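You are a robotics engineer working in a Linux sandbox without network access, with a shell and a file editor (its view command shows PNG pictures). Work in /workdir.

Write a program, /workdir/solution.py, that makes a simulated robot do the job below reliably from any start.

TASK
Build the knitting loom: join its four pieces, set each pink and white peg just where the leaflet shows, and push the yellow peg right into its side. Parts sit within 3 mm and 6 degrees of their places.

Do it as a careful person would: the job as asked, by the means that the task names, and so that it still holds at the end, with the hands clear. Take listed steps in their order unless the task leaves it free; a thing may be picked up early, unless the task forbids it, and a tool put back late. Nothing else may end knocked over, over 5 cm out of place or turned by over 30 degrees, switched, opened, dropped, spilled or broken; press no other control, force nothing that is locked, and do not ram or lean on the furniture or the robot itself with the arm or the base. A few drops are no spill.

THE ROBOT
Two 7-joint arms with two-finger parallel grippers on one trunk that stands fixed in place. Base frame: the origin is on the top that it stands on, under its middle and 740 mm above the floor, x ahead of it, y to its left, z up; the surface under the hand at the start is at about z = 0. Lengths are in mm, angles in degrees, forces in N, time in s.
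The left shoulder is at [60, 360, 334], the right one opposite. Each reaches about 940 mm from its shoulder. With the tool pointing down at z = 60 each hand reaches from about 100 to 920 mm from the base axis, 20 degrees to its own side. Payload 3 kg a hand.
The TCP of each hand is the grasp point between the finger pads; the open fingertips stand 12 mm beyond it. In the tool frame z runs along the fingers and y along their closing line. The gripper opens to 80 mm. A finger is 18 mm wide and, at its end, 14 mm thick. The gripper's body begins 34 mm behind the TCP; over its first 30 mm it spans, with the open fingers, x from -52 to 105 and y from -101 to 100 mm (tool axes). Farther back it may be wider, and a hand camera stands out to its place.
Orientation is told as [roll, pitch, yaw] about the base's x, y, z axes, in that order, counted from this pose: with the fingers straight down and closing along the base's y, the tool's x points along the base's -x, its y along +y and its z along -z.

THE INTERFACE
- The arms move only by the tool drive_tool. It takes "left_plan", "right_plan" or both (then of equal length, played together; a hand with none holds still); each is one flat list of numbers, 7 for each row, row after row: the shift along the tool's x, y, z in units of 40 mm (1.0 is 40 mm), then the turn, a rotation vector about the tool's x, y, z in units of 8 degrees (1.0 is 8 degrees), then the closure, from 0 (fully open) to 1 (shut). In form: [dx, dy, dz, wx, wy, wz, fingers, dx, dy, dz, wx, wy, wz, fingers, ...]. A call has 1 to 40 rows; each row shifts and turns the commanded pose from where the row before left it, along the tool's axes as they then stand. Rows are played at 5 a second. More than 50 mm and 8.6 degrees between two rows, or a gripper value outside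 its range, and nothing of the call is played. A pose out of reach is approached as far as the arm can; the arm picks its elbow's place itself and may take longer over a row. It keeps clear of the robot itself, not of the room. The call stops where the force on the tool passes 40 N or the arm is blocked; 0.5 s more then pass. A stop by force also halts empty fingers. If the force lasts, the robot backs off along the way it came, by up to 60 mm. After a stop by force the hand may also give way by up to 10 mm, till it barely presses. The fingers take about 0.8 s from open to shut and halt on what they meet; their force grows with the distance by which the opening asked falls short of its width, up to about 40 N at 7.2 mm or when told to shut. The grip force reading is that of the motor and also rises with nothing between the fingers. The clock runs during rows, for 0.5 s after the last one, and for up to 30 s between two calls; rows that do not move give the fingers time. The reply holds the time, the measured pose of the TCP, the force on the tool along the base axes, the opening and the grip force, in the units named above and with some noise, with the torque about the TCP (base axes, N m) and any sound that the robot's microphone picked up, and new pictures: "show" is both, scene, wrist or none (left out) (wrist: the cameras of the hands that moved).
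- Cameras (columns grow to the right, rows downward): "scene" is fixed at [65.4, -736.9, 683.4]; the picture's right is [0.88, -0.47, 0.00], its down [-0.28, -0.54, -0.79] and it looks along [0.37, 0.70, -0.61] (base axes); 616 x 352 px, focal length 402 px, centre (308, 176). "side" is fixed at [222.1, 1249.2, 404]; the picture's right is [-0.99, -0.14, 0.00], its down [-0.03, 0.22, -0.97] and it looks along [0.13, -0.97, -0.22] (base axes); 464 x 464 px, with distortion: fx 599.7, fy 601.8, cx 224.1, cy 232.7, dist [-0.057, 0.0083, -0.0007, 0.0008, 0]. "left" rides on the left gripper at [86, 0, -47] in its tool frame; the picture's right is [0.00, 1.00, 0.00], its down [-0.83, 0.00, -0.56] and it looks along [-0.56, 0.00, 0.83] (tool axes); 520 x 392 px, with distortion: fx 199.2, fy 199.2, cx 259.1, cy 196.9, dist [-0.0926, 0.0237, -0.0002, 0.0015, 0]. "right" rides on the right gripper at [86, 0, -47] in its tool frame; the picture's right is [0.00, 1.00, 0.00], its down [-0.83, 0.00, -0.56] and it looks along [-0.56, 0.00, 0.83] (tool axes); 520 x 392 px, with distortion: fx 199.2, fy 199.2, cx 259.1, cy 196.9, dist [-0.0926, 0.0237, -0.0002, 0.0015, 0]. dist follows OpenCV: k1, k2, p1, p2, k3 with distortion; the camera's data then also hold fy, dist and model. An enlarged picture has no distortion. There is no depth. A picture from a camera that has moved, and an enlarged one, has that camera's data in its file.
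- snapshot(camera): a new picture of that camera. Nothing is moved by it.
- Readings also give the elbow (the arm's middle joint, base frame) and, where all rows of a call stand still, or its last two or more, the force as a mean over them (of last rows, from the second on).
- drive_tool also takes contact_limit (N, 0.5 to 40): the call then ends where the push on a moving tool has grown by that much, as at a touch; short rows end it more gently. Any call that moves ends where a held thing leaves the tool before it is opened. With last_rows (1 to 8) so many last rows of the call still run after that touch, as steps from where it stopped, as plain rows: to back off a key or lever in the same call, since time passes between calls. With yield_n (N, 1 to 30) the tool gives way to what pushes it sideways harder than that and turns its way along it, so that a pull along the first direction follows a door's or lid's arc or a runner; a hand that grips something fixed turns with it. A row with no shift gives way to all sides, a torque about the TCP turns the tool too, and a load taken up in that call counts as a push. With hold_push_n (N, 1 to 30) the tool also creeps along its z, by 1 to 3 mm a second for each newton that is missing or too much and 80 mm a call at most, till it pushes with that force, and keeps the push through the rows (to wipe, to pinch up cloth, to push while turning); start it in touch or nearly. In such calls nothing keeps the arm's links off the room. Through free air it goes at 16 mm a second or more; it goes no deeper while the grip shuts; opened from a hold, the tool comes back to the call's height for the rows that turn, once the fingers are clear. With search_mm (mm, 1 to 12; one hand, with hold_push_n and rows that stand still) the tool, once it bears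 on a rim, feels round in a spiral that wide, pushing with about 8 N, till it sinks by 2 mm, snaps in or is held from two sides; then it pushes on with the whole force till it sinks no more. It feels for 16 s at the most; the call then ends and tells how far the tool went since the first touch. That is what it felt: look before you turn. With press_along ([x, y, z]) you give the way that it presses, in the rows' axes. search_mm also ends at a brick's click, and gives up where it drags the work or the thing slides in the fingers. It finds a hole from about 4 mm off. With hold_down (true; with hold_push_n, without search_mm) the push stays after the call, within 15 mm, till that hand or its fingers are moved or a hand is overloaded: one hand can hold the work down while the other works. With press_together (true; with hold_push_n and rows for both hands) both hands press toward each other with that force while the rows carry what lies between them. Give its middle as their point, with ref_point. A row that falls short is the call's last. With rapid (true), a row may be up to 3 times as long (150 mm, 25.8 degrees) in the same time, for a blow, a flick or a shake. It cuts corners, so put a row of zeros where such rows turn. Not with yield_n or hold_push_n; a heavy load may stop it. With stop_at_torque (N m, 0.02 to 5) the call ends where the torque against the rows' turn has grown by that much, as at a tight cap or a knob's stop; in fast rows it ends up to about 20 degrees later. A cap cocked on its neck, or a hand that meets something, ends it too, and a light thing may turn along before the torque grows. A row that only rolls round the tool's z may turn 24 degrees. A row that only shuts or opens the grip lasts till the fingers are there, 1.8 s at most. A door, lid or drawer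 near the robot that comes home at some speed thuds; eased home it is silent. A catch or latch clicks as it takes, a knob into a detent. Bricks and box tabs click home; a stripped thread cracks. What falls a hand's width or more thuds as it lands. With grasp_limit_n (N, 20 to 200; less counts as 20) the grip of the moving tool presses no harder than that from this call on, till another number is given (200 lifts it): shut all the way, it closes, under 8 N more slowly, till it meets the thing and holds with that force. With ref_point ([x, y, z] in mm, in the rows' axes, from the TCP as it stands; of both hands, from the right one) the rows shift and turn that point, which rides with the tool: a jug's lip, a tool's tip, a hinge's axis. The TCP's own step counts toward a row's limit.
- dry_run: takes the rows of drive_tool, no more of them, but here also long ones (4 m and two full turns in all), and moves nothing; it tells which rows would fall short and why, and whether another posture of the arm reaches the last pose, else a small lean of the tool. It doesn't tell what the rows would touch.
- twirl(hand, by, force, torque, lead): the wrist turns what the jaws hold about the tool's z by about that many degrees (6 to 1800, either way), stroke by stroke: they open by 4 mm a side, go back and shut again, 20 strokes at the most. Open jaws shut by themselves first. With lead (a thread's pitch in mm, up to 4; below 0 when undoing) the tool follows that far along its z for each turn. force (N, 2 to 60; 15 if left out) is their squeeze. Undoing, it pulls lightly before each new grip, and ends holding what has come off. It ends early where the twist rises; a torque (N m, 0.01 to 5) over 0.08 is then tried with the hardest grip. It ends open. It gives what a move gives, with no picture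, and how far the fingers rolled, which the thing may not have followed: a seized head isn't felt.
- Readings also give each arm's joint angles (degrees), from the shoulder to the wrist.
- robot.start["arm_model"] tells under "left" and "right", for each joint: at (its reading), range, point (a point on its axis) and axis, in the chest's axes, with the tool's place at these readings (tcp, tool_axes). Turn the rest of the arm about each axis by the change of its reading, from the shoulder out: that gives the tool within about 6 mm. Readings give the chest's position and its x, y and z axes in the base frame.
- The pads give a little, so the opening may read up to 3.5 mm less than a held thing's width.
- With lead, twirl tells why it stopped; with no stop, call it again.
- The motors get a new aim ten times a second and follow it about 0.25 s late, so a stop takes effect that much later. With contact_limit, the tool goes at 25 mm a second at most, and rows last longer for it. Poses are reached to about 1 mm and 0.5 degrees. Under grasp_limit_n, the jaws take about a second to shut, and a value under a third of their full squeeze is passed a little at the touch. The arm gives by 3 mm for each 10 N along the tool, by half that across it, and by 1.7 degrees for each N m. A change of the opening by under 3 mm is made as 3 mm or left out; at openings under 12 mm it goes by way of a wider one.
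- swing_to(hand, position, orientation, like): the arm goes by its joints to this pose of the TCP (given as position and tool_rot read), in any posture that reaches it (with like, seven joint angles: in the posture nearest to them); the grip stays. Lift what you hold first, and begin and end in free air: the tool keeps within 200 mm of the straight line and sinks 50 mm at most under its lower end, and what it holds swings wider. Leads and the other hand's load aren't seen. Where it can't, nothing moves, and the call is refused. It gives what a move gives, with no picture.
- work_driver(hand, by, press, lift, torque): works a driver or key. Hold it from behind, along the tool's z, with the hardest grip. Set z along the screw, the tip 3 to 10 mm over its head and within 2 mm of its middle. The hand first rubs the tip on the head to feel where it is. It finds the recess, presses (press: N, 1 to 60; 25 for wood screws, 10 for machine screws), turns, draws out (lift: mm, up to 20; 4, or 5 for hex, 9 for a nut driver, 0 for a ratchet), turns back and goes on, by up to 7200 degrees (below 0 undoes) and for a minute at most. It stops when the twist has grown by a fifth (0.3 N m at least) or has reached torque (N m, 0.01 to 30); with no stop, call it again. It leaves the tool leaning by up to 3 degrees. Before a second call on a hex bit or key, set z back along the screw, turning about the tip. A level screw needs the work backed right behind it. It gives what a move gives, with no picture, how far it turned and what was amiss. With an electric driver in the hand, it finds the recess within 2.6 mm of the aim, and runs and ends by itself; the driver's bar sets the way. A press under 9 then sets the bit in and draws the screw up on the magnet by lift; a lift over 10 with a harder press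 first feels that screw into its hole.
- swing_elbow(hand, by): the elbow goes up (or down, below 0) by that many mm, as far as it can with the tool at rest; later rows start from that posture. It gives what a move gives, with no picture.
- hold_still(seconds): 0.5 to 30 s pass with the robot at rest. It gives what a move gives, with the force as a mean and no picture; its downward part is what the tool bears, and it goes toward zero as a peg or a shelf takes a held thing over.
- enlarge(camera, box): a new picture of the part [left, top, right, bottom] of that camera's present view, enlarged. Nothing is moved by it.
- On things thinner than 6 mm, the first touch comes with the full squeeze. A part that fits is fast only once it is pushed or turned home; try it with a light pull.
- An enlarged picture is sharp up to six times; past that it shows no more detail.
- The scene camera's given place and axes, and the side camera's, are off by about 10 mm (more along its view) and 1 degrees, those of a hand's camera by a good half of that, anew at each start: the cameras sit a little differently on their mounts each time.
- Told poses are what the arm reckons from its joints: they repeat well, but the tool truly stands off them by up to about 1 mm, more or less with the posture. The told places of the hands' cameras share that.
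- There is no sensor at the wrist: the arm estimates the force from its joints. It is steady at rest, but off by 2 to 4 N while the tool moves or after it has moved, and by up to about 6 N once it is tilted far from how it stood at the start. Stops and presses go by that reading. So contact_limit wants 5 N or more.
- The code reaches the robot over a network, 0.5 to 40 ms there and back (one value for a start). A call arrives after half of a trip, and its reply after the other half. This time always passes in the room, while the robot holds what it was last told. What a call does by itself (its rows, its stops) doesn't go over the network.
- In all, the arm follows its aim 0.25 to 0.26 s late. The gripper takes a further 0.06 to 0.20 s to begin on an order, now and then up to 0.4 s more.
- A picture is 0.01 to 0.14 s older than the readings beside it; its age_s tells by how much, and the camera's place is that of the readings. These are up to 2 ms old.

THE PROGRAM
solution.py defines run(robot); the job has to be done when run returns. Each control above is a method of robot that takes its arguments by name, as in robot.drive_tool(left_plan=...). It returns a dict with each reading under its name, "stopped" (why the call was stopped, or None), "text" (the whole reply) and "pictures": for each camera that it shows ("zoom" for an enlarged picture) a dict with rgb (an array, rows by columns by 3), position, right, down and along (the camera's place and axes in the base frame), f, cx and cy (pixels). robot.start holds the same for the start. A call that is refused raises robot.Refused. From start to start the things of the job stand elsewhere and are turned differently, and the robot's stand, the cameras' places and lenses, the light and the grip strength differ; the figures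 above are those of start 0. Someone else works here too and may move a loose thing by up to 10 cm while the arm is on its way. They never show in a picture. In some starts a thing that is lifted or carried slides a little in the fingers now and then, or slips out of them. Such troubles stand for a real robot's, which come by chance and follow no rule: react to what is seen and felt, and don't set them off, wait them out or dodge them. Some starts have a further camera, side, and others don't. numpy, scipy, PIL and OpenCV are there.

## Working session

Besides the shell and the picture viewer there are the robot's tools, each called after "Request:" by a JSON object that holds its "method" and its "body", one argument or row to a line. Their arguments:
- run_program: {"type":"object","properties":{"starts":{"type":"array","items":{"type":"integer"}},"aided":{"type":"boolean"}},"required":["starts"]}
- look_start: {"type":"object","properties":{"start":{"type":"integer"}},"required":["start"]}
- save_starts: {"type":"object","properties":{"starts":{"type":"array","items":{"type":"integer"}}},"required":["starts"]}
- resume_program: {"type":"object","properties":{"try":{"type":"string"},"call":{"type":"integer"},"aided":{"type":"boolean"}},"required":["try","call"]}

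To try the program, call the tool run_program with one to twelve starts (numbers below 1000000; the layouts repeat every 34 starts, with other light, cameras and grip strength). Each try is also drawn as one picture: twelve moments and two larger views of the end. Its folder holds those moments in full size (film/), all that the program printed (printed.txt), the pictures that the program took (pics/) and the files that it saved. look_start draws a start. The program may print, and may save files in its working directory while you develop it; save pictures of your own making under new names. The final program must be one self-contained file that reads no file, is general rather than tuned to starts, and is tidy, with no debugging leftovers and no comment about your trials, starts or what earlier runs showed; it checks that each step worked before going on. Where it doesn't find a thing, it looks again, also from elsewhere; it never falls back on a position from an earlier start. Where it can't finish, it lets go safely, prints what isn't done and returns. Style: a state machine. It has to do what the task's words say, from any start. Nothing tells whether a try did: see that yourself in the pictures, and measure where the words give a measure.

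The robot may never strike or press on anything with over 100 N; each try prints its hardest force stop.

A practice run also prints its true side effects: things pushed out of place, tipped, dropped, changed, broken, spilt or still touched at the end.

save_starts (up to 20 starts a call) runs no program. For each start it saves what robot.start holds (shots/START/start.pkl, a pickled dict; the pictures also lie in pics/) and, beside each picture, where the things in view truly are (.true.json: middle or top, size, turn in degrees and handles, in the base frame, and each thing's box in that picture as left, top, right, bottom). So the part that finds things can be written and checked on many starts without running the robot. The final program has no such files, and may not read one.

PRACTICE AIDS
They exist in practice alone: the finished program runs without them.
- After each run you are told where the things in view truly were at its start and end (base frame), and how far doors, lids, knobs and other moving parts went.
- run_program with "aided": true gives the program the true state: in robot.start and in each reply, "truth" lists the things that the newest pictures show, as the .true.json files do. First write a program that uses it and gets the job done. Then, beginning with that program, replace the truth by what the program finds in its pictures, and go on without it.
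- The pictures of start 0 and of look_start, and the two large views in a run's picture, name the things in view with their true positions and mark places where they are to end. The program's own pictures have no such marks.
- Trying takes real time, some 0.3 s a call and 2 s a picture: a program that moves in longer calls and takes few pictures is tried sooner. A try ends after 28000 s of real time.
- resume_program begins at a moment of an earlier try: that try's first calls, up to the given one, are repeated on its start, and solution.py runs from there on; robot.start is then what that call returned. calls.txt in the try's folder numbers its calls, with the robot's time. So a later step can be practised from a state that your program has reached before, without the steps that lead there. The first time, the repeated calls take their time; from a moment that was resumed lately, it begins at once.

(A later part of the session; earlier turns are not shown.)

```bash
cd /workdir && cat src/40_arms.py src/50_world.py src/55_loom.py
```

```text
# ---------------------------------------------------------------- moving the arms

class Trouble(Exception):
    """A step did not go as it should."""


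class Rig:
    """The robot's controls, its latest readings and its two arms."""

    def __init__(self, robot):
        self.robot = robot
        self.readings = dict(robot.start)
        self.arms = [Arm(self, "right", -1), Arm(self, "left", 1)]

    def call(self, control, **arguments):
        try:
            reply = getattr(self.robot, control)(**arguments)
        except self.robot.Refused as refusal:
            raise Trouble(f"{control} was refused: {refusal}") from None
        if control != "dry_run":
            self.readings.update(reply)
        return reply


class Arm:
    """One arm with its hand and camera.

    A stance is a tool pose told from the arm's base: bearing, radius, height, yaw from the bearing, pitch, roll.
    The drift takes a pose as the latest picture has it to the same pose as the arm's readings have it.
    """
    SHOULDER_HEIGHT = 334.0
    PARKING, FAR_PARKING = -45, -100
    TILES = ([30, 0, 270, 181], [250, 0, 490, 181], [30, 160, 270, 341], [250, 160, 490, 341])

    def __init__(self, rig, name, side):
        self.rig = rig
        self.name = name
        self.side = side
        self.base = np.add(rig.readings["arm_model"][name]["point"][0], rig.readings["chest position"]) * [1, 1, 0]
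        self.lens = {key: rig.readings["pictures"][name].get(key) for key in ("f", "cx", "cy", "dist")}
        self.camera = Camera()
        self.closure = 0.0
        self.drift = np.eye(4)
        self.parked = None

    def reading(self, name):
        return np.array(self.rig.readings[f"{self.name}_{name}"], float)

    @property
    def pose(self):
        roll, pitch, yaw = self.reading("tool_rot")
        return frame(*self.reading("position"), yaw, pitch, roll) @ FINGERS_DOWN

    @property
    def width(self):
        return float(self.reading("gripper_width"))

    @property
    def force(self):
        return self.reading("wrist_force")

    @property
    def other(self):
        return next(arm for arm in self.rig.arms if arm is not self)

    def stance(self, pose):
        offset = pose[:3, 3] - self.base
        turn = (pose @ FINGERS_DOWN)[:3, :3]
        yaw = wrap(yaw_of(turn) - heading(offset) + 45 * self.side) - 45 * self.side
        return np.array([heading(offset), norm(offset[:2]), offset[2], yaw,
                         -math.degrees(math.asin(turn[2, 0])), heading(turn[2, :0:-1])])

    def pose_at(self, stance):
        bearing, radius, z, yaw, pitch, roll = stance
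        place = carry(frame(*self.base, bearing), [radius, 0, z])
        return frame(*place, bearing + yaw, pitch, roll) @ FINGERS_DOWN

    def wrist(self, pose):
        """Where the forearm ends for a tool pose if the elbow is up, with x pointing away from the arm's base."""
        plane = frame(yaw=heading(pose[:3, 3] - self.base))
        outward = carry(plane, [-pose[2, 2], 0, plane[:3, 0] @ pose[:3, 2]])
        return shifted(plane, pose[:3, 3] - 207 * pose[:3, 2] - 88 * outward / norm(outward))

    def spare_reach(self, pose):
        """How far the pose is from the limits of the elbow, in mm, and of the wrist's roll, in degrees."""
        span, yaw = norm(self.wrist(pose)[:3, 3] - self.base - [0, 0, self.SHOULDER_HEIGHT]), self.stance(pose)[3]
        return min(span - 216, 700 - span, 105 - self.side * yaw, 195 + self.side * yaw)

    def balls(self, with_hand):
        """Balls that cover the base and the upper arm, and perhaps the rest of the arm."""
        joints = [self.base, self.base + [0, 0, self.SHOULDER_HEIGHT], self.reading("elbow")]
        if with_hand:
            joints += list(carry(self.pose, [[0, 0, -260], [0, 0, -60]]))
        return np.array([[*(self.base - [85, 0, 0]), 108]]
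                        + [[*point, 85] for a, b in zip(joints, joints[1:]) for point in np.linspace(a, b, 7)])

    def rows(self, poses, step=40.0, turn=8.0):
        """Rows along straight lines from the present pose through the poses; None stands for a row of rest."""
        here, rows = self.pose, []
        for pose in poses:
            six = np.zeros(6) if pose is None else untwist(inv(here) @ pose)
            count = max(1, math.ceil(norm(six[:3]) / step), math.ceil(norm(six[3:]) / turn))
            shift, spin = six[:3] / count, six[3:] / count
            for _ in range(count):
                rows.append([*(shift / 40), *(spin / 8), self.closure])
                shift = shift @ twist([0, 0, 0, *spin])[:3, :3]
            here = here if pose is None else pose
        return rows

    def play(self, rows, **options):
        """Plays rows; tells why they were stopped, or None."""
        self.parked = None
        for first in range(0, len(rows), 40):
            plan = {f"{self.name}_plan": [float(value) for row in rows[first:first + 40] for value in row]}
            stopped = self.rig.call("drive_tool", **plan, **options)["stopped"]
            if stopped:
                return stopped
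        return None

    def try_move(self, *poses, step=40.0, turn=8.0, **options):
        return self.play(self.rows(poses, step, turn), **options)

    def move(self, *poses, **options):
        """Moves through the poses and makes sure that the hand arrives."""
        stopped = self.try_move(*poses, **options)
        miss = untwist(inv(self.pose) @ next(pose for pose in poses[::-1] if pose is not None))
        if stopped or norm(miss[:3]) > 8 or norm(miss[3:]) > 4:
            raise Trouble(f"the {self.name} hand did not arrive: {stopped or 'out of reach'}")

    def can_follow(self, poses):
        """Whether the robot says that the hand can go through these poses from where it is."""
        poses = [pose for pose in poses if pose is not None]
        rows = self.rows([poses[k] for k in np.unique(np.linspace(0, len(poses) - 1, 40).round().astype(int))],
                         math.inf, math.inf)
        if np.linalg.norm(np.array(rows)[:, 3:6], axis=1).sum() * 8 > 715:
            return False
        reply = self.rig.call("dry_run", **{f"{self.name}_plan": [float(value) for row in rows for value in row]})
        return not any("fall short" in key for key in reply)

    def grip(self, width):
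        """Sends the fingers to an opening; a jolt halts them, and they are then sent on."""
        self.closure = 1 - width / OPEN
        if self.try_move(None):
            self.try_move(None)

    def feel_round(self, direction):
        """Presses in a direction and feels round in a small spiral until the held thing sinks in."""
        self.try_move(None, hold_push_n=9, search_mm=3, press_along=(direction @ self.pose[:3, :3]).tolist())

    def perch(self, bearing):
        """Swings the camera high over the table, into a relaxed posture; the bearing counts toward the middle."""
        yaw = -self.side * bearing
        tool = self.pose_at([yaw, 320, 470, 0, 25, 0]) @ frame(*-MOUNT[:3, 3])
        stopped = self.rig.call("swing_to", hand=self.name, position=tool[:3, 3].tolist(), orientation=[0, 25, yaw],
                                like=[bearing, 0, 0, 110, 0, 100, 0])["stopped"]
        if stopped:
            raise Trouble(f"the {self.name} arm was stopped: {stopped}")
        self.parked = bearing if bearing in (self.PARKING, self.FAR_PARKING) else None

    def picture(self, box):
        reply = self.rig.call("enlarge", camera=self.name, box=[float(edge) for edge in box])
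        view = View(reply["pictures"]["zoom"], self.camera, self.pose, self.width,
                    np.vstack([self.balls(False), self.other.balls(True)]))
        self.drift = self.pose @ inv(view.tool)
        return view

    def tiles(self):
        return [self.picture(box) for box in self.TILES]

    def look(self, points):
        """An enlarged picture that shows these points as far as the camera does."""
        seen = carry(inv(self.pose @ self.camera.mount @ self.camera.error), points)
        rays = np.clip(seen[:, :2] / np.maximum(seen[:, 2:], 10), -1.5, 1.5)
        squares = (rays ** 2).sum(1, keepdims=True)
        k1, k2 = (0, 0) if self.lens["dist"] is None else self.lens["dist"][:2]
        pixels = [self.lens["cx"], self.lens["cy"]] + self.lens["f"] * rays * (1 + k1 * squares + k2 * squares ** 2)
        size = np.array([520.0, 392.0])
        low, high = np.clip(pixels.min(0) - 6, 0, size), np.clip(pixels.max(0) + 6, 0, size)
        half = size / 2 * np.clip(((high - low) / size).max(), 1 / 6, 0.95)
        middle = np.clip((low + high) / 2, half, size - half)
        return self.picture(np.r_[middle - half, middle + half])
# ---------------------------------------------------------------- keeping clear

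WRIST_BOX = ((-55, 55), (-55, 55), (-300, -150))
FOREARM_BOX = ((-50, 50), (-55, 130), (-50, 50))
TRUNK_BALLS = np.array([[0, 0, z, 52] for z in (0, 25, 50)] + [[45, y, 95, 30] for y in (-12, 12)]
                       + [[30 - z / 5, 0, z, 45] for z in range(100, 701, 30)], float)
COLUMN_BALLS = np.array([[-85, 0, 0, 108], [60, 0, 334, 98]] + [[0, 0, z, 98] for z in range(0, 361, 30)], float)
FLOOR = np.mgrid[60:640:15, -930:660:15].reshape(2, -1).T.astype(float)


def lowest_points(pose, boxes):
    boxes = np.asarray(boxes, float)
    return carry(pose, boxes.mean(2))[:, 2] - np.ptp(boxes, axis=2) @ np.abs(pose[2, :3]) / 2


class Room:
    """The obstacles at one moment, and the questions that a plan asks about them."""
    CELL = 4.0
    CORNER = np.array([-200.0, -1200.0])

    def __init__(self, clutter, things, arms):
        self.wall, self.table = clutter.wall, clutter.outline
        self.large = np.vstack([TRUNK_BALLS] + [COLUMN_BALLS + [*arm.base, 0] for arm in arms])
        self.small = np.vstack([clutter.balls] + [thing.balls() for thing in things])
        self.tree = cKDTree(self.small[:, :3])
        self.spaces = {}

    def gap(self, pose, boxes, limit):
        """The least distance, up to the limit, from boxes at this pose to an obstacle."""
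        boxes = np.asarray(boxes, float)
        middles, sizes = carry(pose, boxes.mean(2)), np.ptp(boxes, axis=2)
        spans = np.linalg.norm(sizes, axis=1) / 2 + limit + 8
        near = set().union(*self.tree.query_ball_point(middles, spans, return_sorted=False))
        balls = np.vstack([self.large, self.small[list(near)]])
        to_balls = box_distance(carry(inv(pose), balls[:, :3]), boxes) - balls[:, 3:]
        to_wall = self.wall[2] - middles[:, :2] @ self.wall[:2] - sizes @ np.abs(self.wall[:2] @ pose[:2, :3]) / 2
        return min(limit, to_balls.min(), to_wall.min() - 10)

    def hand_gap(self, pose, width, limit):
        boxes = hand_boxes(width) + [WRIST_BOX]
        lowest = lowest_points(pose, boxes)
        return -1.0 if lowest[:6].min() < 0.5 or lowest[6:].min() < 6 else self.gap(pose, boxes, limit)

    def sight_gap(self, point, eye):
        """How closely the line of sight to a point passes an obstacle."""
        line = point + np.outer(np.arange(20, 90, 6), (eye - point) / norm(eye - point))
        distances, nearest = self.tree.query(line)
        return (distances - self.small[nearest, 3]).min()

    def free_space(self, places, above=-1.0):
        """For places on the table, the distance to its edge or to an obstacle that rises above a height."""
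        if above not in self.spaces:
            self.spaces[above] = self._map_space(above)
        space = self.spaces[above]
        cells = np.clip(np.int32(np.round((places - self.CORNER) / self.CELL)), 0, np.array(space.shape[::-1]) - 1)
        return space[cells[..., 1], cells[..., 0]]

    def _map_space(self, above):
        free = np.zeros((550, 275), np.uint8)
        cv2.fillPoly(free, [np.int32((self.table - self.CORNER) / self.CELL)], 1)
        if above > 0:
            free[:, :int((self.wall[2] - self.CORNER[0]) / self.CELL)] = 1
        balls = np.vstack([self.large, self.small])
        balls = balls[balls[:, 2] + balls[:, 3] > above]
        for column, row, radius in np.unique(np.int32(np.round(np.c_[balls[:, :2] - self.CORNER, balls[:, 3]]
                                                               / self.CELL)), axis=0).tolist():
            cv2.circle(free, (column, row), radius, 0, -1)
        return cv2.distanceTransform(free, cv2.DIST_L2, 5) * self.CELL

    def route(self, arm, start, goal, width, load=None, high=False):
        """Poses that lead up, round the arm's base and down to the goal; None if there is no clear way.

        A load is a shape and its pose in the hand.  Everything passes above the height of a peg.
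        """
        def hang(pose):
            lowest = lowest_points(pose, hand_boxes(width)).min()
            return pose[2, 3] - (min(lowest, carry(pose @ load[1], load[0].bounds)[:, 2].min()) if load else lowest)

        def clear(pose):
            return (self.hand_gap(pose, width, 16) >= 16
                    and (load is None or self.gap(pose @ load[1], [load[0].box], 12) >= 12))

        first, last = arm.stance(start), arm.stance(goal)
        least = max(hang(start), hang(goal))
        for height, radius in itertools.product((least + 85, least + 160, 300)[high:], (None, 420, 340)):
            ends = [np.r_[stance[:2], max(stance[2], height), stance[3:]] for stance in (first, last)]
            corners = ends if radius is None else [ends[0], *(np.r_[s[0], radius, s[2:]] for s in ends), ends[1]]
            way = [arm.pose_at(corners[0])]
            for a, b in zip(corners, corners[1:]):
                span = np.abs(b - a) * [math.radians(max(a[1], b[1])) / 110, 1 / 110, 1 / 110, 1 / 24, 1 / 24, 1 / 24]
                count = math.ceil(max(span.max(), abs(b[0] - a[0] + b[3] - a[3]) / 24, 1e-3))
                way += [arm.pose_at(stance) for stance in np.linspace(a, b, count + 1)[1:]]
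            if all(arm.spare_reach(pose) > -3 for pose in way[1:]) and all(clear(pose) for pose in way[1:-1]):
                return [way[0], None, *way[1:], None, goal]
        return None
# ---------------------------------------------------------------- the loom

# The loom's frame is in its middle, on the table, with the purple bar at -y and its side hole facing -y.
# As on the leaflet, the pegs alternate all the way round, with a white one in the middle of the purple bar.
PIECES = {"purple bar": frame(y=-50), "right bend": frame(57.5), "left bend": frame(-57.5, yaw=180),
          "teal bar": frame(y=50)}
BENDS = {"right bend": -1, "left bend": 1}
HOLES = ([("purple bar", k) for k in range(3)] + [("right bend", k) for k in range(4)]
         + [("teal bar", k) for k in (2, 1, 0)] + [("left bend", k) for k in range(4)])
PEG_SEATS = {f"{('pink', 'white')[number % 2]} peg {number // 2 + 1}": hole for number, hole in enumerate(HOLES)}
YELLOW = "yellow peg"
KINDS = {"purple bar": (BAR, "purple"), "right bend": (BEND, "teal"), "left bend": (BEND, "teal"),
         "teal bar": (BAR, "teal"), **{seat: (PEG, seat.split()[0]) for seat in [*PEG_SEATS, YELLOW]}}
STEPS = [["purple bar"], list(BENDS), ["teal bar"], *([seat for seat in PEG_SEATS if seat.startswith(colour)]
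                                                      for colour in ("pink", "white")), [YELLOW]]
SEATED = 2.5
NEARLY_SEATED = 9.0


def open_socket(bend, seat):
    """The middle of the socket of a seated bend that takes the teal bar."""
    return carry(bend.pose, [5, -50 * BENDS[seat], 0])


@dataclass
class Berth:
    """A place for a thing.  The thing goes in along its own -z, by `depth`, at the mouths given in its frame."""
    seat: str
    hosts: list
    offset: np.ndarray
    depth: float = 0.0
    mouths: tuple = ((0, 0, 0),)

    @property
    def pose(self):
        if len(self.hosts) == 2:
            right, left = map(open_socket, self.hosts, BENDS)
            span = right - left
            slope = math.degrees(math.asin(span[2] / norm(span)))
            return frame(*(right + left) / 2, heading(span), -slope) @ self.offset
        return self.hosts[0].pose @ self.offset if self.hosts else self.offset

    @property
    def outward(self):
        return self.pose[:3, 2] if self.hosts else np.array([0.0, 0.0, 1.0])

    def turned(self, turn):
        return replace(self, offset=self.offset @ turn)


class Loom:
    """The site and the things that sit in their seats so far."""

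    def __init__(self, site=None):
        self.site = site
        self.parts = {}

    @property
    def pieces(self):
        return [self.parts[seat] for seat in PIECES if seat in self.parts]

    @property
    def pegs(self):
        return [self.parts[seat] for seat in PEG_SEATS if seat in self.parts]

    def berth(self, seat):
        """The berth of a seat, or None while the pieces that form it are missing."""
        if seat == "purple bar":
            return Berth(seat, [], self.site @ PIECES[seat])
        needs = list(BENDS) if seat == "teal bar" else [PEG_SEATS[seat][0] if seat in PEG_SEATS else "purple bar"]
        if any(piece not in self.parts for piece in needs):
            return None
        hosts = [self.parts[piece] for piece in needs]
        if seat == "teal bar":
            return Berth(seat, hosts, np.eye(4), HEIGHT, ((62, 0, 0), (-62, 0, 0)))
        if seat in BENDS:
            return Berth(seat, hosts, inv(PIECES["purple bar"]) @ PIECES[seat], HEIGHT, ((5, 50 * BENDS[seat], 0),))
        if seat == YELLOW:
            return Berth(seat, hosts, SIDE_HOLE @ frame(z=-PEG_TIP), PEG_TIP)
        return Berth(seat, hosts, hosts[0].shape.peg_seats[PEG_SEATS[seat][1]], PEG_TIP)

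    def misfit(self, seat, thing):
        """How far, in mm, a thing is from its seat."""
        berth = self.berth(seat)
        if thing.shape is PEG:
            axis = np.outer([PEG_TIP, 35], [0, 0, 1])
            misses = carry(inv(berth.pose) @ thing.pose, axis) - axis
            return max(misses[:, 2].max(), np.linalg.norm(misses, axis=1).max() / 1.5)
        return min(np.linalg.norm(thing.bounds - carry(berth.pose @ turn, thing.shape.bounds), axis=1).max()
                   for turn in symmetries(thing))

    def engaged(self, berth, thing):
        """Whether a thing has entered a berth, however far."""
        return bool(berth.hosts) and self.misfit(berth.seat, thing) < NEARLY_SEATED

    def open_seats(self, thing):
        return [seat for seat, kind in KINDS.items() if kind == (thing.shape, thing.colour) and seat not in self.parts]

    def take(self, seat, thing):
        """Records a thing as seated; the teal bar's frame is turned to agree with the loom's."""
        if seat == "teal bar" and thing.pose[:3, 0] @ self.berth(seat).pose[:3, 0] < 0:
            thing.pose = thing.pose @ frame(yaw=180)
        self.parts[seat] = thing

    def settle(self):
        """Lets the site and the seated pegs follow the pieces."""
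        if self.parts:
            self.site = levelled(self.parts["purple bar"].pose) @ inv(PIECES["purple bar"])
        for seat in set(self.parts) - set(PIECES):
            self.parts[seat].pose = self.berth(seat).pose

    def square_up(self):
        """Once the ring is closed its pieces can only lie as drawn: puts them so, about their common middle."""
        if len(self.pieces) == len(PIECES):
            places = np.array([piece.pose[:3, 3] for piece in self.pieces])
            drawn = np.array([offset[:3, 3] for offset in PIECES.values()])
            yaw = heading([(drawn * places).sum(), np.cross(drawn, places)[:, 2].sum()])
            for seat, offset in PIECES.items():
                self.parts[seat].pose = frame(*places.mean(0)[:2], 0, yaw) @ offset
            self.settle()

    @classmethod
    def recognised(cls, things, purple):
        """The loom formed by a purple bar and whatever else sits at or near its seat."""
        loom = cls()
        loom.parts["purple bar"] = purple
        for seat in list(KINDS)[1:]:
            for thing in of_kind(things, *KINDS[seat]) if loom.berth(seat) else []:
                if seat not in loom.parts and loom.misfit(seat, thing) < NEARLY_SEATED:
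                    loom.take(seat, thing)
        loom.settle()
        return loom

    @classmethod
    def finished(cls, site):
        """How the loom would stand at a site."""
        loom = cls(site)
        for seat, kind in KINDS.items():
            loom.parts[seat] = Thing(*kind, loom.berth(seat).pose)
        return loom


def symmetries(thing):
    """The turns that leave a thing looking the same."""
    if thing.shape is PEG and thing.upright:
        return [frame(yaw=yaw) for yaw in range(0, 360, 15)]
    return [frame(), frame(yaw=180)] if (thing.shape, thing.colour) == (BAR, "teal") else [frame()]
```

```bash
cd /workdir && cat src/60_planning.py
```

```text
# ---------------------------------------------------------------- planning

@dataclass(eq=False)
class Grasp:
    """The tool's pose in a thing's frame; `joints` are the dovetail seats that its camera sees well.

    With a skew the fingers come down turned about the vertical, and swing the thing square as they shut.
    With a roll they come down turned about a peg's axis.  With no opening they come down beside the thing, to shove it.
    """
    pose: np.ndarray
    opening: float
    cost: float
    joints: tuple = ()
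    skew: float = 0.0
    roll: float = 0.0

    def on(self, pose):
        """The tool's pose for taking a thing that has this pose."""
        tool = pose @ frame(yaw=self.roll) @ self.pose
        return shifted(frame(yaw=self.skew) @ shifted(tool, -tool[:3, 3]), tool[:3, 3])


def tip_depth(lean):
    """How far the lowest edge of a leaning fingertip is below the TCP."""
    return 12 * math.cos(math.radians(lean)) + 9 * abs(math.sin(math.radians(lean)))


def roomy(shape, grasps):
    """Those grasps with which the hand's body stays clear of the thing that it holds."""
    return [grasp for grasp in grasps
            if box_distance(carry(inv(grasp.pose), shape.balls[:, :3]), BODY_BOXES).min() > 3]


def with_skews(shape, grasps):
    """The grasps, followed by their skewed forms, which square a thing up less well far from its middle."""
    return grasps + [Grasp(grasp.pose, grasp.opening + 0.65 * abs(skew),
                           grasp.cost + 2 + abs(skew) / 15 + 3 * (norm(grasp.pose[:3, 3] - shape.middle) > 25), (), skew)
                     for grasp in grasps for skew in (-45, -28, -14, 14, 28, 45)]


LEANS = {0: 0.0, 15: 1.2, -15: 2.0, 30: 2.5, -28: 4.0, 40: 4.0, 47: 5.0}
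BAR_GRASPS = with_skews(BAR, roomy(BAR, [
    Grasp(tool_frame(x, 0, 2.5 + tip_depth(lean), yaw, lean), 46, cost + abs(x) / 25,
          ("teal bar",) * (lean in (0, 15) and -20 < x * math.cos(math.radians(yaw)) <= 0))
    for lean, cost in LEANS.items() for x in (0, -19, 19, -45, 45) for yaw in (0, 180)]))
BEND_GRASPS = roomy(BEND, [
    Grasp(frame(yaw=side * along) @ tool_frame(49.5, 0, 2.5 + tip_depth(lean), -side * 90, lean), 46,
          cost + abs(along - 30) / 60, (seat,) * (lean in (0, 15) and 15 <= along <= 60))
    for lean, cost in LEANS.items() for seat, side in BENDS.items() for along in range(-75, 76, 15)])
TUMBLED_GRASPS = {shape: [Grasp(inv(face) @ raised(grasp.pose, 6 * (abs(face[2, 2]) < 0.5)), 54, grasp.cost)
                          for face in faces for grasp in grasps if not grasp.skew]
                  for shape, grasps, faces in ((BAR, BAR_GRASPS, [frame(), UPSIDE_DOWN, *ON_SIDE]),
                                               (BEND, BEND_GRASPS, [frame(), UPSIDE_DOWN]))}
UPRIGHT_GRASPS = [Grasp(tool_frame(0, 0, height, 0, lean), 24, cost + more)
                  for height, more in ((34, 0), (41, 3)) for lean, cost in {**LEANS, 55: 6.0}.items()]
LYING_GRASPS = with_skews(PEG, [
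    Grasp(inv(lying_pose(frame())) @ tool_frame(x, 0, 1.5 + tip_depth(lean), yaw, lean), 22, cost + more)
    for lean, cost in {0: 0.0, 15: 0.3, -15: 0.6, 30: 0.6, -28: 2.0, 48: 1.0}.items()
    for x, more in ((-6, 2), (0, 0), (10 if lean == 48 else 5, 0), (13, 3)) for yaw in (0, 180)])
CRADLE_GRASPS = [Grasp(frame(z=along, pitch=-90) @ tool_frame(0, 0, tip_depth(lean) - 5.1, yaw, lean), 26,
                       cost + abs(roll) / 4 + abs(lean) / 12, roll=roll)
                 for lean in (0, 26, -26, 42) for roll in (0, -8, 8) for yaw, along, cost in ((0, 29.6, 1), (180, 28, 0))]
ENDWAYS_GRASPS = [Grasp(inv(lying_pose(frame())) @ tool_frame(0, 0, 1.2 + tip_depth(0), yaw), 66, 5.0)
                  for yaw in (90, -90)]


def grasps_for(thing):
    if thing.tumbled:
        return TUMBLED_GRASPS[thing.shape]
    if thing.shape is not PEG:
        return BAR_GRASPS if thing.shape is BAR else BEND_GRASPS
    if thing.upright:
        return UPRIGHT_GRASPS
    return CRADLE_GRASPS + ENDWAYS_GRASPS if thing.colour == "yellow" else LYING_GRASPS


def workable(tool):
    """Whether the fingers point down steeply enough, and close along a nearly level line."""
    return tool[2, 2] < -0.55 and abs(tool[2, 1]) < 0.35


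def suits(grasp, berth):
    """Whether a thing can be put into a berth with this grasp, the camera being high enough to see a hole."""
    if berth.depth == HEIGHT:
        return berth.seat in grasp.joints
    tool = berth.pose @ grasp.pose
    steep = tool[2, 2] < -0.95 if berth.seat == YELLOW else workable(tool)
    return steep and not grasp.skew and (not berth.hosts or tool[2, 0] > -0.35)


@dataclass(eq=False)
class Task:
    """A thing goes from its origin, which is its pose turned by one of its symmetries, into a berth."""
    thing: Thing
    origin: np.ndarray
    berth: Berth
    arm: Arm
    grasp: Grasp
    cost: float

    @property
    def pick(self):
        return self.grasp.on(self.origin)

    @property
    def over_pick(self):
        return raised(self.pick, 72)

    def over_berth(self, held):
        """The tool's pose from which the berth is looked at first."""
        tool = shifted(self.berth.pose, (self.berth.depth + 9) * self.berth.outward) @ inv(held)
        return raised(tool, 40 if self.berth.seat == YELLOW else 0 if self.thing.shape is PEG else 15)


def rate(room, arm, tool, opening, sight):
    """The cost of having the hand at a pose, where it has to see a point; infinite if it can't be there."""
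    if not workable(tool):
        return math.inf
    spare = min(arm.spare_reach(tool), arm.spare_reach(raised(tool, max(0.0, 125 - tool[2, 3]))))
    gap = room.hand_gap(tool, opening, 14) if spare > 0 else 0
    forearm_gap = room.gap(arm.wrist(tool), [FOREARM_BOX], 40) if gap > 1.2 else -math.inf
    if forearm_gap < -15:
        return math.inf
    return (5 * ramp(gap, 8, 1) ** 2 + 0.5 * ramp(gap, 14, 4) + 6 * ramp(forearm_gap, 40, -15) + 2 * ramp(spare, 25, 0)
            + abs(arm.stance(tool)[3] + 30 * arm.side) / 400
            + ramp(room.sight_gap(sight, carry(raised(tool, 25), MOUNT[:3, 3])), 8, 1))


def cheapest(costs, room, pose):
    """Of some arms and grasps, each with a cost, the best for a thing at this pose: the whole cost and the pair."""
    best = math.inf, None
    for (arm, grasp), own in sorted(costs.items(), key=lambda item: item[1]):
        if own < best[0] - 0.7:
            total = own + rate(room, arm, pose @ grasp.pose, grasp.opening, raised(pose, 22)[:3, 3])
            best = (total, (arm, grasp)) if total < best[0] else best
    return best


def racked(thing):
    return thing.shape is PEG and thing.upright and thing.pose[2, 3] > 5


def postures(thing):
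    """The poses in which a thing may be put down on the table with its middle over the origin, the best first."""
    if thing.shape is PEG:
        return [frame()] * (thing.colour != "yellow") + [lying_pose(frame())] * (not thing.upright)
    others = [*ON_END, *ON_SIDE, UPSIDE_DOWN] if thing.shape is BAR else [ON_RIM, UPSIDE_DOWN]
    return [shifted(pose, carry(pose, thing.shape.middle) * [-1, -1, 0]) for pose in [frame()] + others * bool(thing.tumbled)]


class Planner:
    """Chooses arms, grasps and places for the things as they stand now."""

    def __init__(self, arms, clutter, things):
        self.arms = arms
        self.clutter = clutter
        self.things = things

    def room(self, without=(), extra=()):
        """The room without some things; the yellow peg's cradle leaves space for the fingers."""
        cradled = any(thing.colour == "yellow" for thing in without)
        things = [thing for thing in self.things if thing not in without and not (cradled and thing.shape is CRADLE)]
        return Room(self.clutter, things + list(extra), self.arms)

    def holds(self, thing, room=None):
        """For each arm and grasp that can take the thing: the cost, and the thing's pose turned to suit it."""
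        room = room or self.room([thing])
        poses = [thing.pose @ turn for turn in symmetries(thing)] if thing.shape is PEG else [thing.pose]
        holds = {}
        for grasp, arm in itertools.product(grasps_for(thing), self.arms):
            if grasp.skew and any(cost < 5 and not other.skew for (_, other), (cost, _) in holds.items()):
                break
            costs = [rate(room, arm, grasp.on(pose), grasp.opening, raised(pose, 22)[:3, 3]) for pose in poses]
            swung = grasp.on(thing.pose) @ inv(grasp.pose)
            if min(costs) < math.inf and not (grasp.skew and room.gap(swung, [thing.shape.box], 5) < 5):
                holds[arm, grasp] = grasp.cost + min(costs), poses[np.argmin(costs)]
        return holds

    def late_holds(self, peg, model):
        """The holds on a loose peg that will be left when the racks are empty and a finished loom stands."""
        movable = [thing for thing in self.things if thing.shape not in (RACK, CRADLE)]
        return self.holds(peg, self.room(movable, model.pieces + model.pegs))

    def hemmed_in(self, thing, model):
        """Whether a lying peg has to be moved before the loom's pegs keep the hands from it."""
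        near = thing.shape is PEG and not thing.upright and apart(thing.pose, model.site) < 260
        return near and not self.late_holds(thing, model)

    @staticmethod
    def settings(room, arm, grasp, berth):
        """The ways to put a thing into a berth with an arm and a grasp, as (cost, turned berth), the best first."""
        if not suits(grasp, berth):
            return []
        model = Thing(*KINDS.get(berth.seat, (PEG if berth.depth else BEND, "")), berth.pose)
        mouth = raised(berth.pose, 16)[:3, 3]
        ways = [(rate(room, arm, way.pose @ grasp.pose, grasp.opening, mouth), way)
                for way in map(berth.turned, symmetries(model))]
        return sorted((way for way in ways if way[0] < math.inf), key=lambda way: way[0])

    def tasks(self, things, berths):
        """Ways to bring one of the things straight into one of the berths: two for each arm and grasp."""
        room, ways = self.room(things if len(things) == 1 else ()), {}
        for thing in things:
            for hold, (cost, origin) in self.holds(thing).items():
                if hold not in ways:
                    ways[hold] = sorted((way for berth in berths for way in self.settings(room, *hold, berth)[:2]),
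                                        key=lambda way: way[0])
                yield from (Task(thing, origin, way, *hold, cost + more) for more, way in ways[hold][:2])

    def onward(self, thing, berths, better):
        """For the arms and grasps that can bring a thing to one of the berths, or to a better posture, the cost."""
        room = self.room([thing] + [other for other in self.things if {thing.shape, other.shape} <= {BAR, BEND}])
        costs = {}
        for arm, grasp in itertools.product(self.arms, grasps_for(thing)):
            ways = [cost for berth in berths for cost, _ in self.settings(room, arm, grasp, berth)[:1]]
            ways += [4 + 10 * bool(rank) for rank, pose in enumerate(better) if suits(grasp, Berth("", [], pose))]
            if ways:
                costs[arm, grasp] = grasp.cost + min(ways)
        return costs

    def detours(self, thing, berths, model):
        """Ways to put a thing on a free spot, clear of the finished loom, from where it can go on to a berth."""
        room, holds = self.room([thing], model.pieces + model.pegs * (thing.shape is PEG)), self.holds(thing)
        for rank, posture in enumerate(postures(thing)):
            first = {hold: cost for hold, (cost, _) in holds.items() if workable(posture @ hold[1].pose)}
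            second = self.onward(replace(thing, pose=posture), berths, postures(thing)[:rank]) if first else {}
            for spot, cost in self.free_spots(room, thing, first, second) if second else []:
                for yaw in range(0, 360, 30):
                    pose = frame(*spot, 0, yaw) @ posture
                    if room.gap(pose, [thing.shape.box], 15) >= 15 and not in_the_way(replace(thing, pose=pose), model):
                        (there, hold), (further, _) = cheapest(first, room, pose), cheapest(second, room, pose)
                        if there + further < math.inf:
                            yield Task(thing, holds[hold][1], Berth("", [], pose), *hold, cost + there + further)

    def shoves(self, bar):
        """Ways to push a bar, lengthwise or sideways, to where a hand can take it."""
        room, rest = self.room(), self.room([bar])
        for (turn, behind), length in itertools.product(((0, 92), (180, 92), (90, 40), (270, 40)), (50, 90)):
            way = bar.pose[:3, :3] @ frame(yaw=turn)[:3, 0]
            free = all(rest.gap(shifted(bar.pose, run * way), [BAR.box], 8) >= 8 for run in (length / 2, length))
            holds = self.holds(replace(bar, pose=shifted(bar.pose, (length - 15) * way)), rest) if free else {}
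            for arm, yaw, lean in itertools.product(self.arms if holds else (), range(0, 360, 30), (0, 15, -15, -28)):
                grasp = Grasp(frame(yaw=turn) @ tool_frame(-behind, 0, 2.5 + tip_depth(lean), yaw, lean), 0, LEANS[lean])
                cost = grasp.cost + bool(yaw % 90) + min(cost for cost, _ in holds.values())
                for run in (0, length / 2, length):
                    tool, sight = shifted(grasp.on(bar.pose), run * way), raised(bar.pose, 22)[:3, 3]
                    cost += rate(rest if run else room, arm, tool, 0, sight) / 3 if cost < math.inf else 0
                if cost < math.inf:
                    yield Task(bar, bar.pose, Berth("", [], shifted(bar.pose, length * way)), arm, grasp, cost)

    def resting_place(self, task):
        """Where to put down a thing that can't be set: where it came from, but a peg from a rack on the table."""
        room, hold = self.room([task.thing]), {(task.arm, task.grasp): 0.0}
        places = [(0.0 if not racked(replace(task.thing, pose=task.origin)) else 20.0, task.pick @ inv(task.grasp.pose))]
        for spot, cost in self.free_spots(room, task.thing, hold) if places[0][0] else []:
            places += [(cost + cheapest(hold, room, pose)[0], pose)
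                       for pose in (frame(*spot, 0, yaw) for yaw in range(0, 360, 30))]
        return min(places, key=lambda place: place[0])[1]

    @staticmethod
    def free_spots(room, thing, *legs):
        """A few roomy spots for a thing, each with a cost, that an arm of each leg of its way reaches with ease."""
        space = np.minimum(room.free_space(FLOOR), room.free_space(FLOOR, 40) - 30)
        strain = np.max([np.min([np.abs(np.linalg.norm(FLOOR - arm.base[:2], axis=1) - 500)
                                 for arm in {arm for arm, _ in leg}], axis=0) for leg in legs], axis=0)
        needed = 40 if thing.shape is PEG else 55
        costs = (3 * ramp(space, needed + 60, needed) + 3 * ramp(strain, 120, 300)
                 + np.linalg.norm(FLOOR - thing.place[:2], axis=1) / 600)
        costs[(space < needed) | (strain > 290)] = math.inf
        for _ in range(6):
            if costs.min() < math.inf:
                spot = FLOOR[costs.argmin()]
                yield spot, costs.min()
                costs[np.linalg.norm(FLOOR - spot, axis=1) < 80] = math.inf

    def sites(self):
        """Places for the loom that are roomy and in reach, each with a rough cost: the best three for each turn."""
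        model = Loom.finished(frame())
        ring = np.vstack([piece.bounds[::3] for piece in model.pieces] + [[(0, 65, 0), (0, -65, 0), (0, 0, 0)]])
        lane = [(x, y, 0) for x in (-5, 43) for y in (-90, -125)]
        holes = [model.parts[seat].pose[:3, 3] for seat in PEG_SEATS]
        spots = FLOOR[(np.abs(FLOOR[:, 1]) < 560) & (FLOOR[:, 0] > 130)]
        pieces = [thing for thing in self.things if thing.shape in (BAR, BEND)]
        teal = [cKDTree(piece.balls()[:, :2]) for piece in pieces if piece.colour == "teal"]
        fetchers = {frozenset(arm for arm, _ in self.holds(peg, self.room(pieces + [peg])))
                    for peg in self.things if peg.shape is PEG}
        room = self.room(pieces)
        for yaw in range(0, 360, 15):
            rings, rims, seats = (spots[:, None] + carry(frame(yaw=yaw), points)[:, :2]
                                  for points in (ring, [*ring, *lane], holes))
            low, middle, high = (room.free_space(rims, above).min(1) for above in (-1, 40, 75))
            costs = 3 * ramp(low, 70, 20) ** 2 + 2 * ramp(middle, 110, 30) ** 2 + 4 * ramp(high, 140, 50) ** 2
            costs[(low < 20) | (high < 50)] = math.inf
            for piece in teal:
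                costs += 1.5 * (piece.query(rings, distance_upper_bound=50)[0].min(1) < SITE_MARGIN + 5)
            radii = {arm: np.linalg.norm(seats - arm.base[:2], axis=2) for arm in self.arms}
            strain = {arm: 8 * ramp(radii[arm].max(1), 745, 785) + 4 * ramp(radii[arm].min(1), 320, 200)
                      for arm in self.arms}
            for arms in filter(None, fetchers):
                costs += np.min([strain[arm] for arm in arms], axis=0)
            for _ in range(3):
                if costs.min() < math.inf:
                    spot = spots[costs.argmin()]
                    yield costs.min(), frame(*spot, 0, yaw)
                    costs[np.linalg.norm(spots - spot, axis=1) < 45] = math.inf

    def choose_site(self):
        """The site at which all the seats can be served with the least trouble."""
        pieces = [thing for thing in self.things if thing.shape in (BAR, BEND)]
        yellow = of_kind(self.things, PEG, "yellow")
        holds, bare = {piece: self.holds(piece) for piece in pieces}, self.room(pieces)
        best = math.inf, None
        for cost, site in sorted(self.sites(), key=lambda item: item[0]):
            if cost >= best[0] - 2:
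                break
            loom = Loom.finished(site)
            full = self.room([thing for thing in self.things if thing.shape not in (RACK, CRADLE)], loom.pegs)
            holds.update({peg: self.late_holds(peg, loom) for peg in yellow})
            costs = {}
            for thing, seat in itertools.product(pieces + yellow, [*PIECES, YELLOW]):
                if (thing.shape, thing.colour) == KINDS[seat]:
                    free = thing.colour == "teal" and in_the_way(thing, loom)
                    detour = 0 if free else 5 if seat == YELLOW else 1.5
                    grasps = grasps_for(replace(thing, pose=frame()) if thing.tumbled else thing)
                    costs[thing, seat] = min(
                        [grasp.cost + way[0] + min(detour, holds[thing].get((arm, grasp), [math.inf])[0])
                         for arm in self.arms for grasp in grasps
                         for way in self.settings(full if seat == YELLOW else bare, arm, grasp, loom.berth(seat))[:1]],
                        default=math.inf)
            bends = of_kind(pieces, BEND, "teal")
            cost += 3 * sum(self.hemmed_in(thing, loom) for thing in self.things)
            cost += sum(value for (_, seat), value in costs.items() if seat not in BENDS)
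            cost += min(sum(costs[pair] for pair in zip(bends, seats)) for seats in itertools.permutations(BENDS))
            best = (cost, site) if cost < best[0] else best
        return best[1]


SITE_MARGIN = 32.0


def in_the_way(thing, loom):
    """Whether a loose thing lies where the pieces of this finished loom and the fingers that lay them will be."""
    ring = np.vstack([piece.balls()[:, :2] for piece in loom.pieces])
    return cKDTree(ring).query(thing.balls()[:, :2])[0].min() < (SITE_MARGIN / 2 if thing.shape is PEG else SITE_MARGIN)


def vantages(room, arms, point, bearing):
    """Arms and tool poses, the best first, that show a point slantwise from about this bearing."""
    found = []
    for arm, aside, turn, lean, away in itertools.product(arms, (0, -20, 20, -38, 38), (0, -30, 30, -60, 60),
                                                          (0, 20), (165, 120)):
        eye = point + carry(frame(yaw=bearing + aside), [away, 0, 185])
        tool = tool_frame(*eye, bearing + aside + 180 + turn, lean) @ frame(*-MOUNT[:3, 3])
        x, y, depth = carry(inv(tool @ MOUNT), point)
        if (abs(x) < 0.8 * depth and -0.65 * depth < y < 0.2 * depth and arm.spare_reach(tool) > 10
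                and room.hand_gap(tool, OPEN, 25) >= 25 and room.sight_gap(point, eye) > 5):
            found.append((2 * abs(aside) + abs(turn) + lean - away / 2, arm, tool))
    return sorted(found, key=lambda item: item[0])
```

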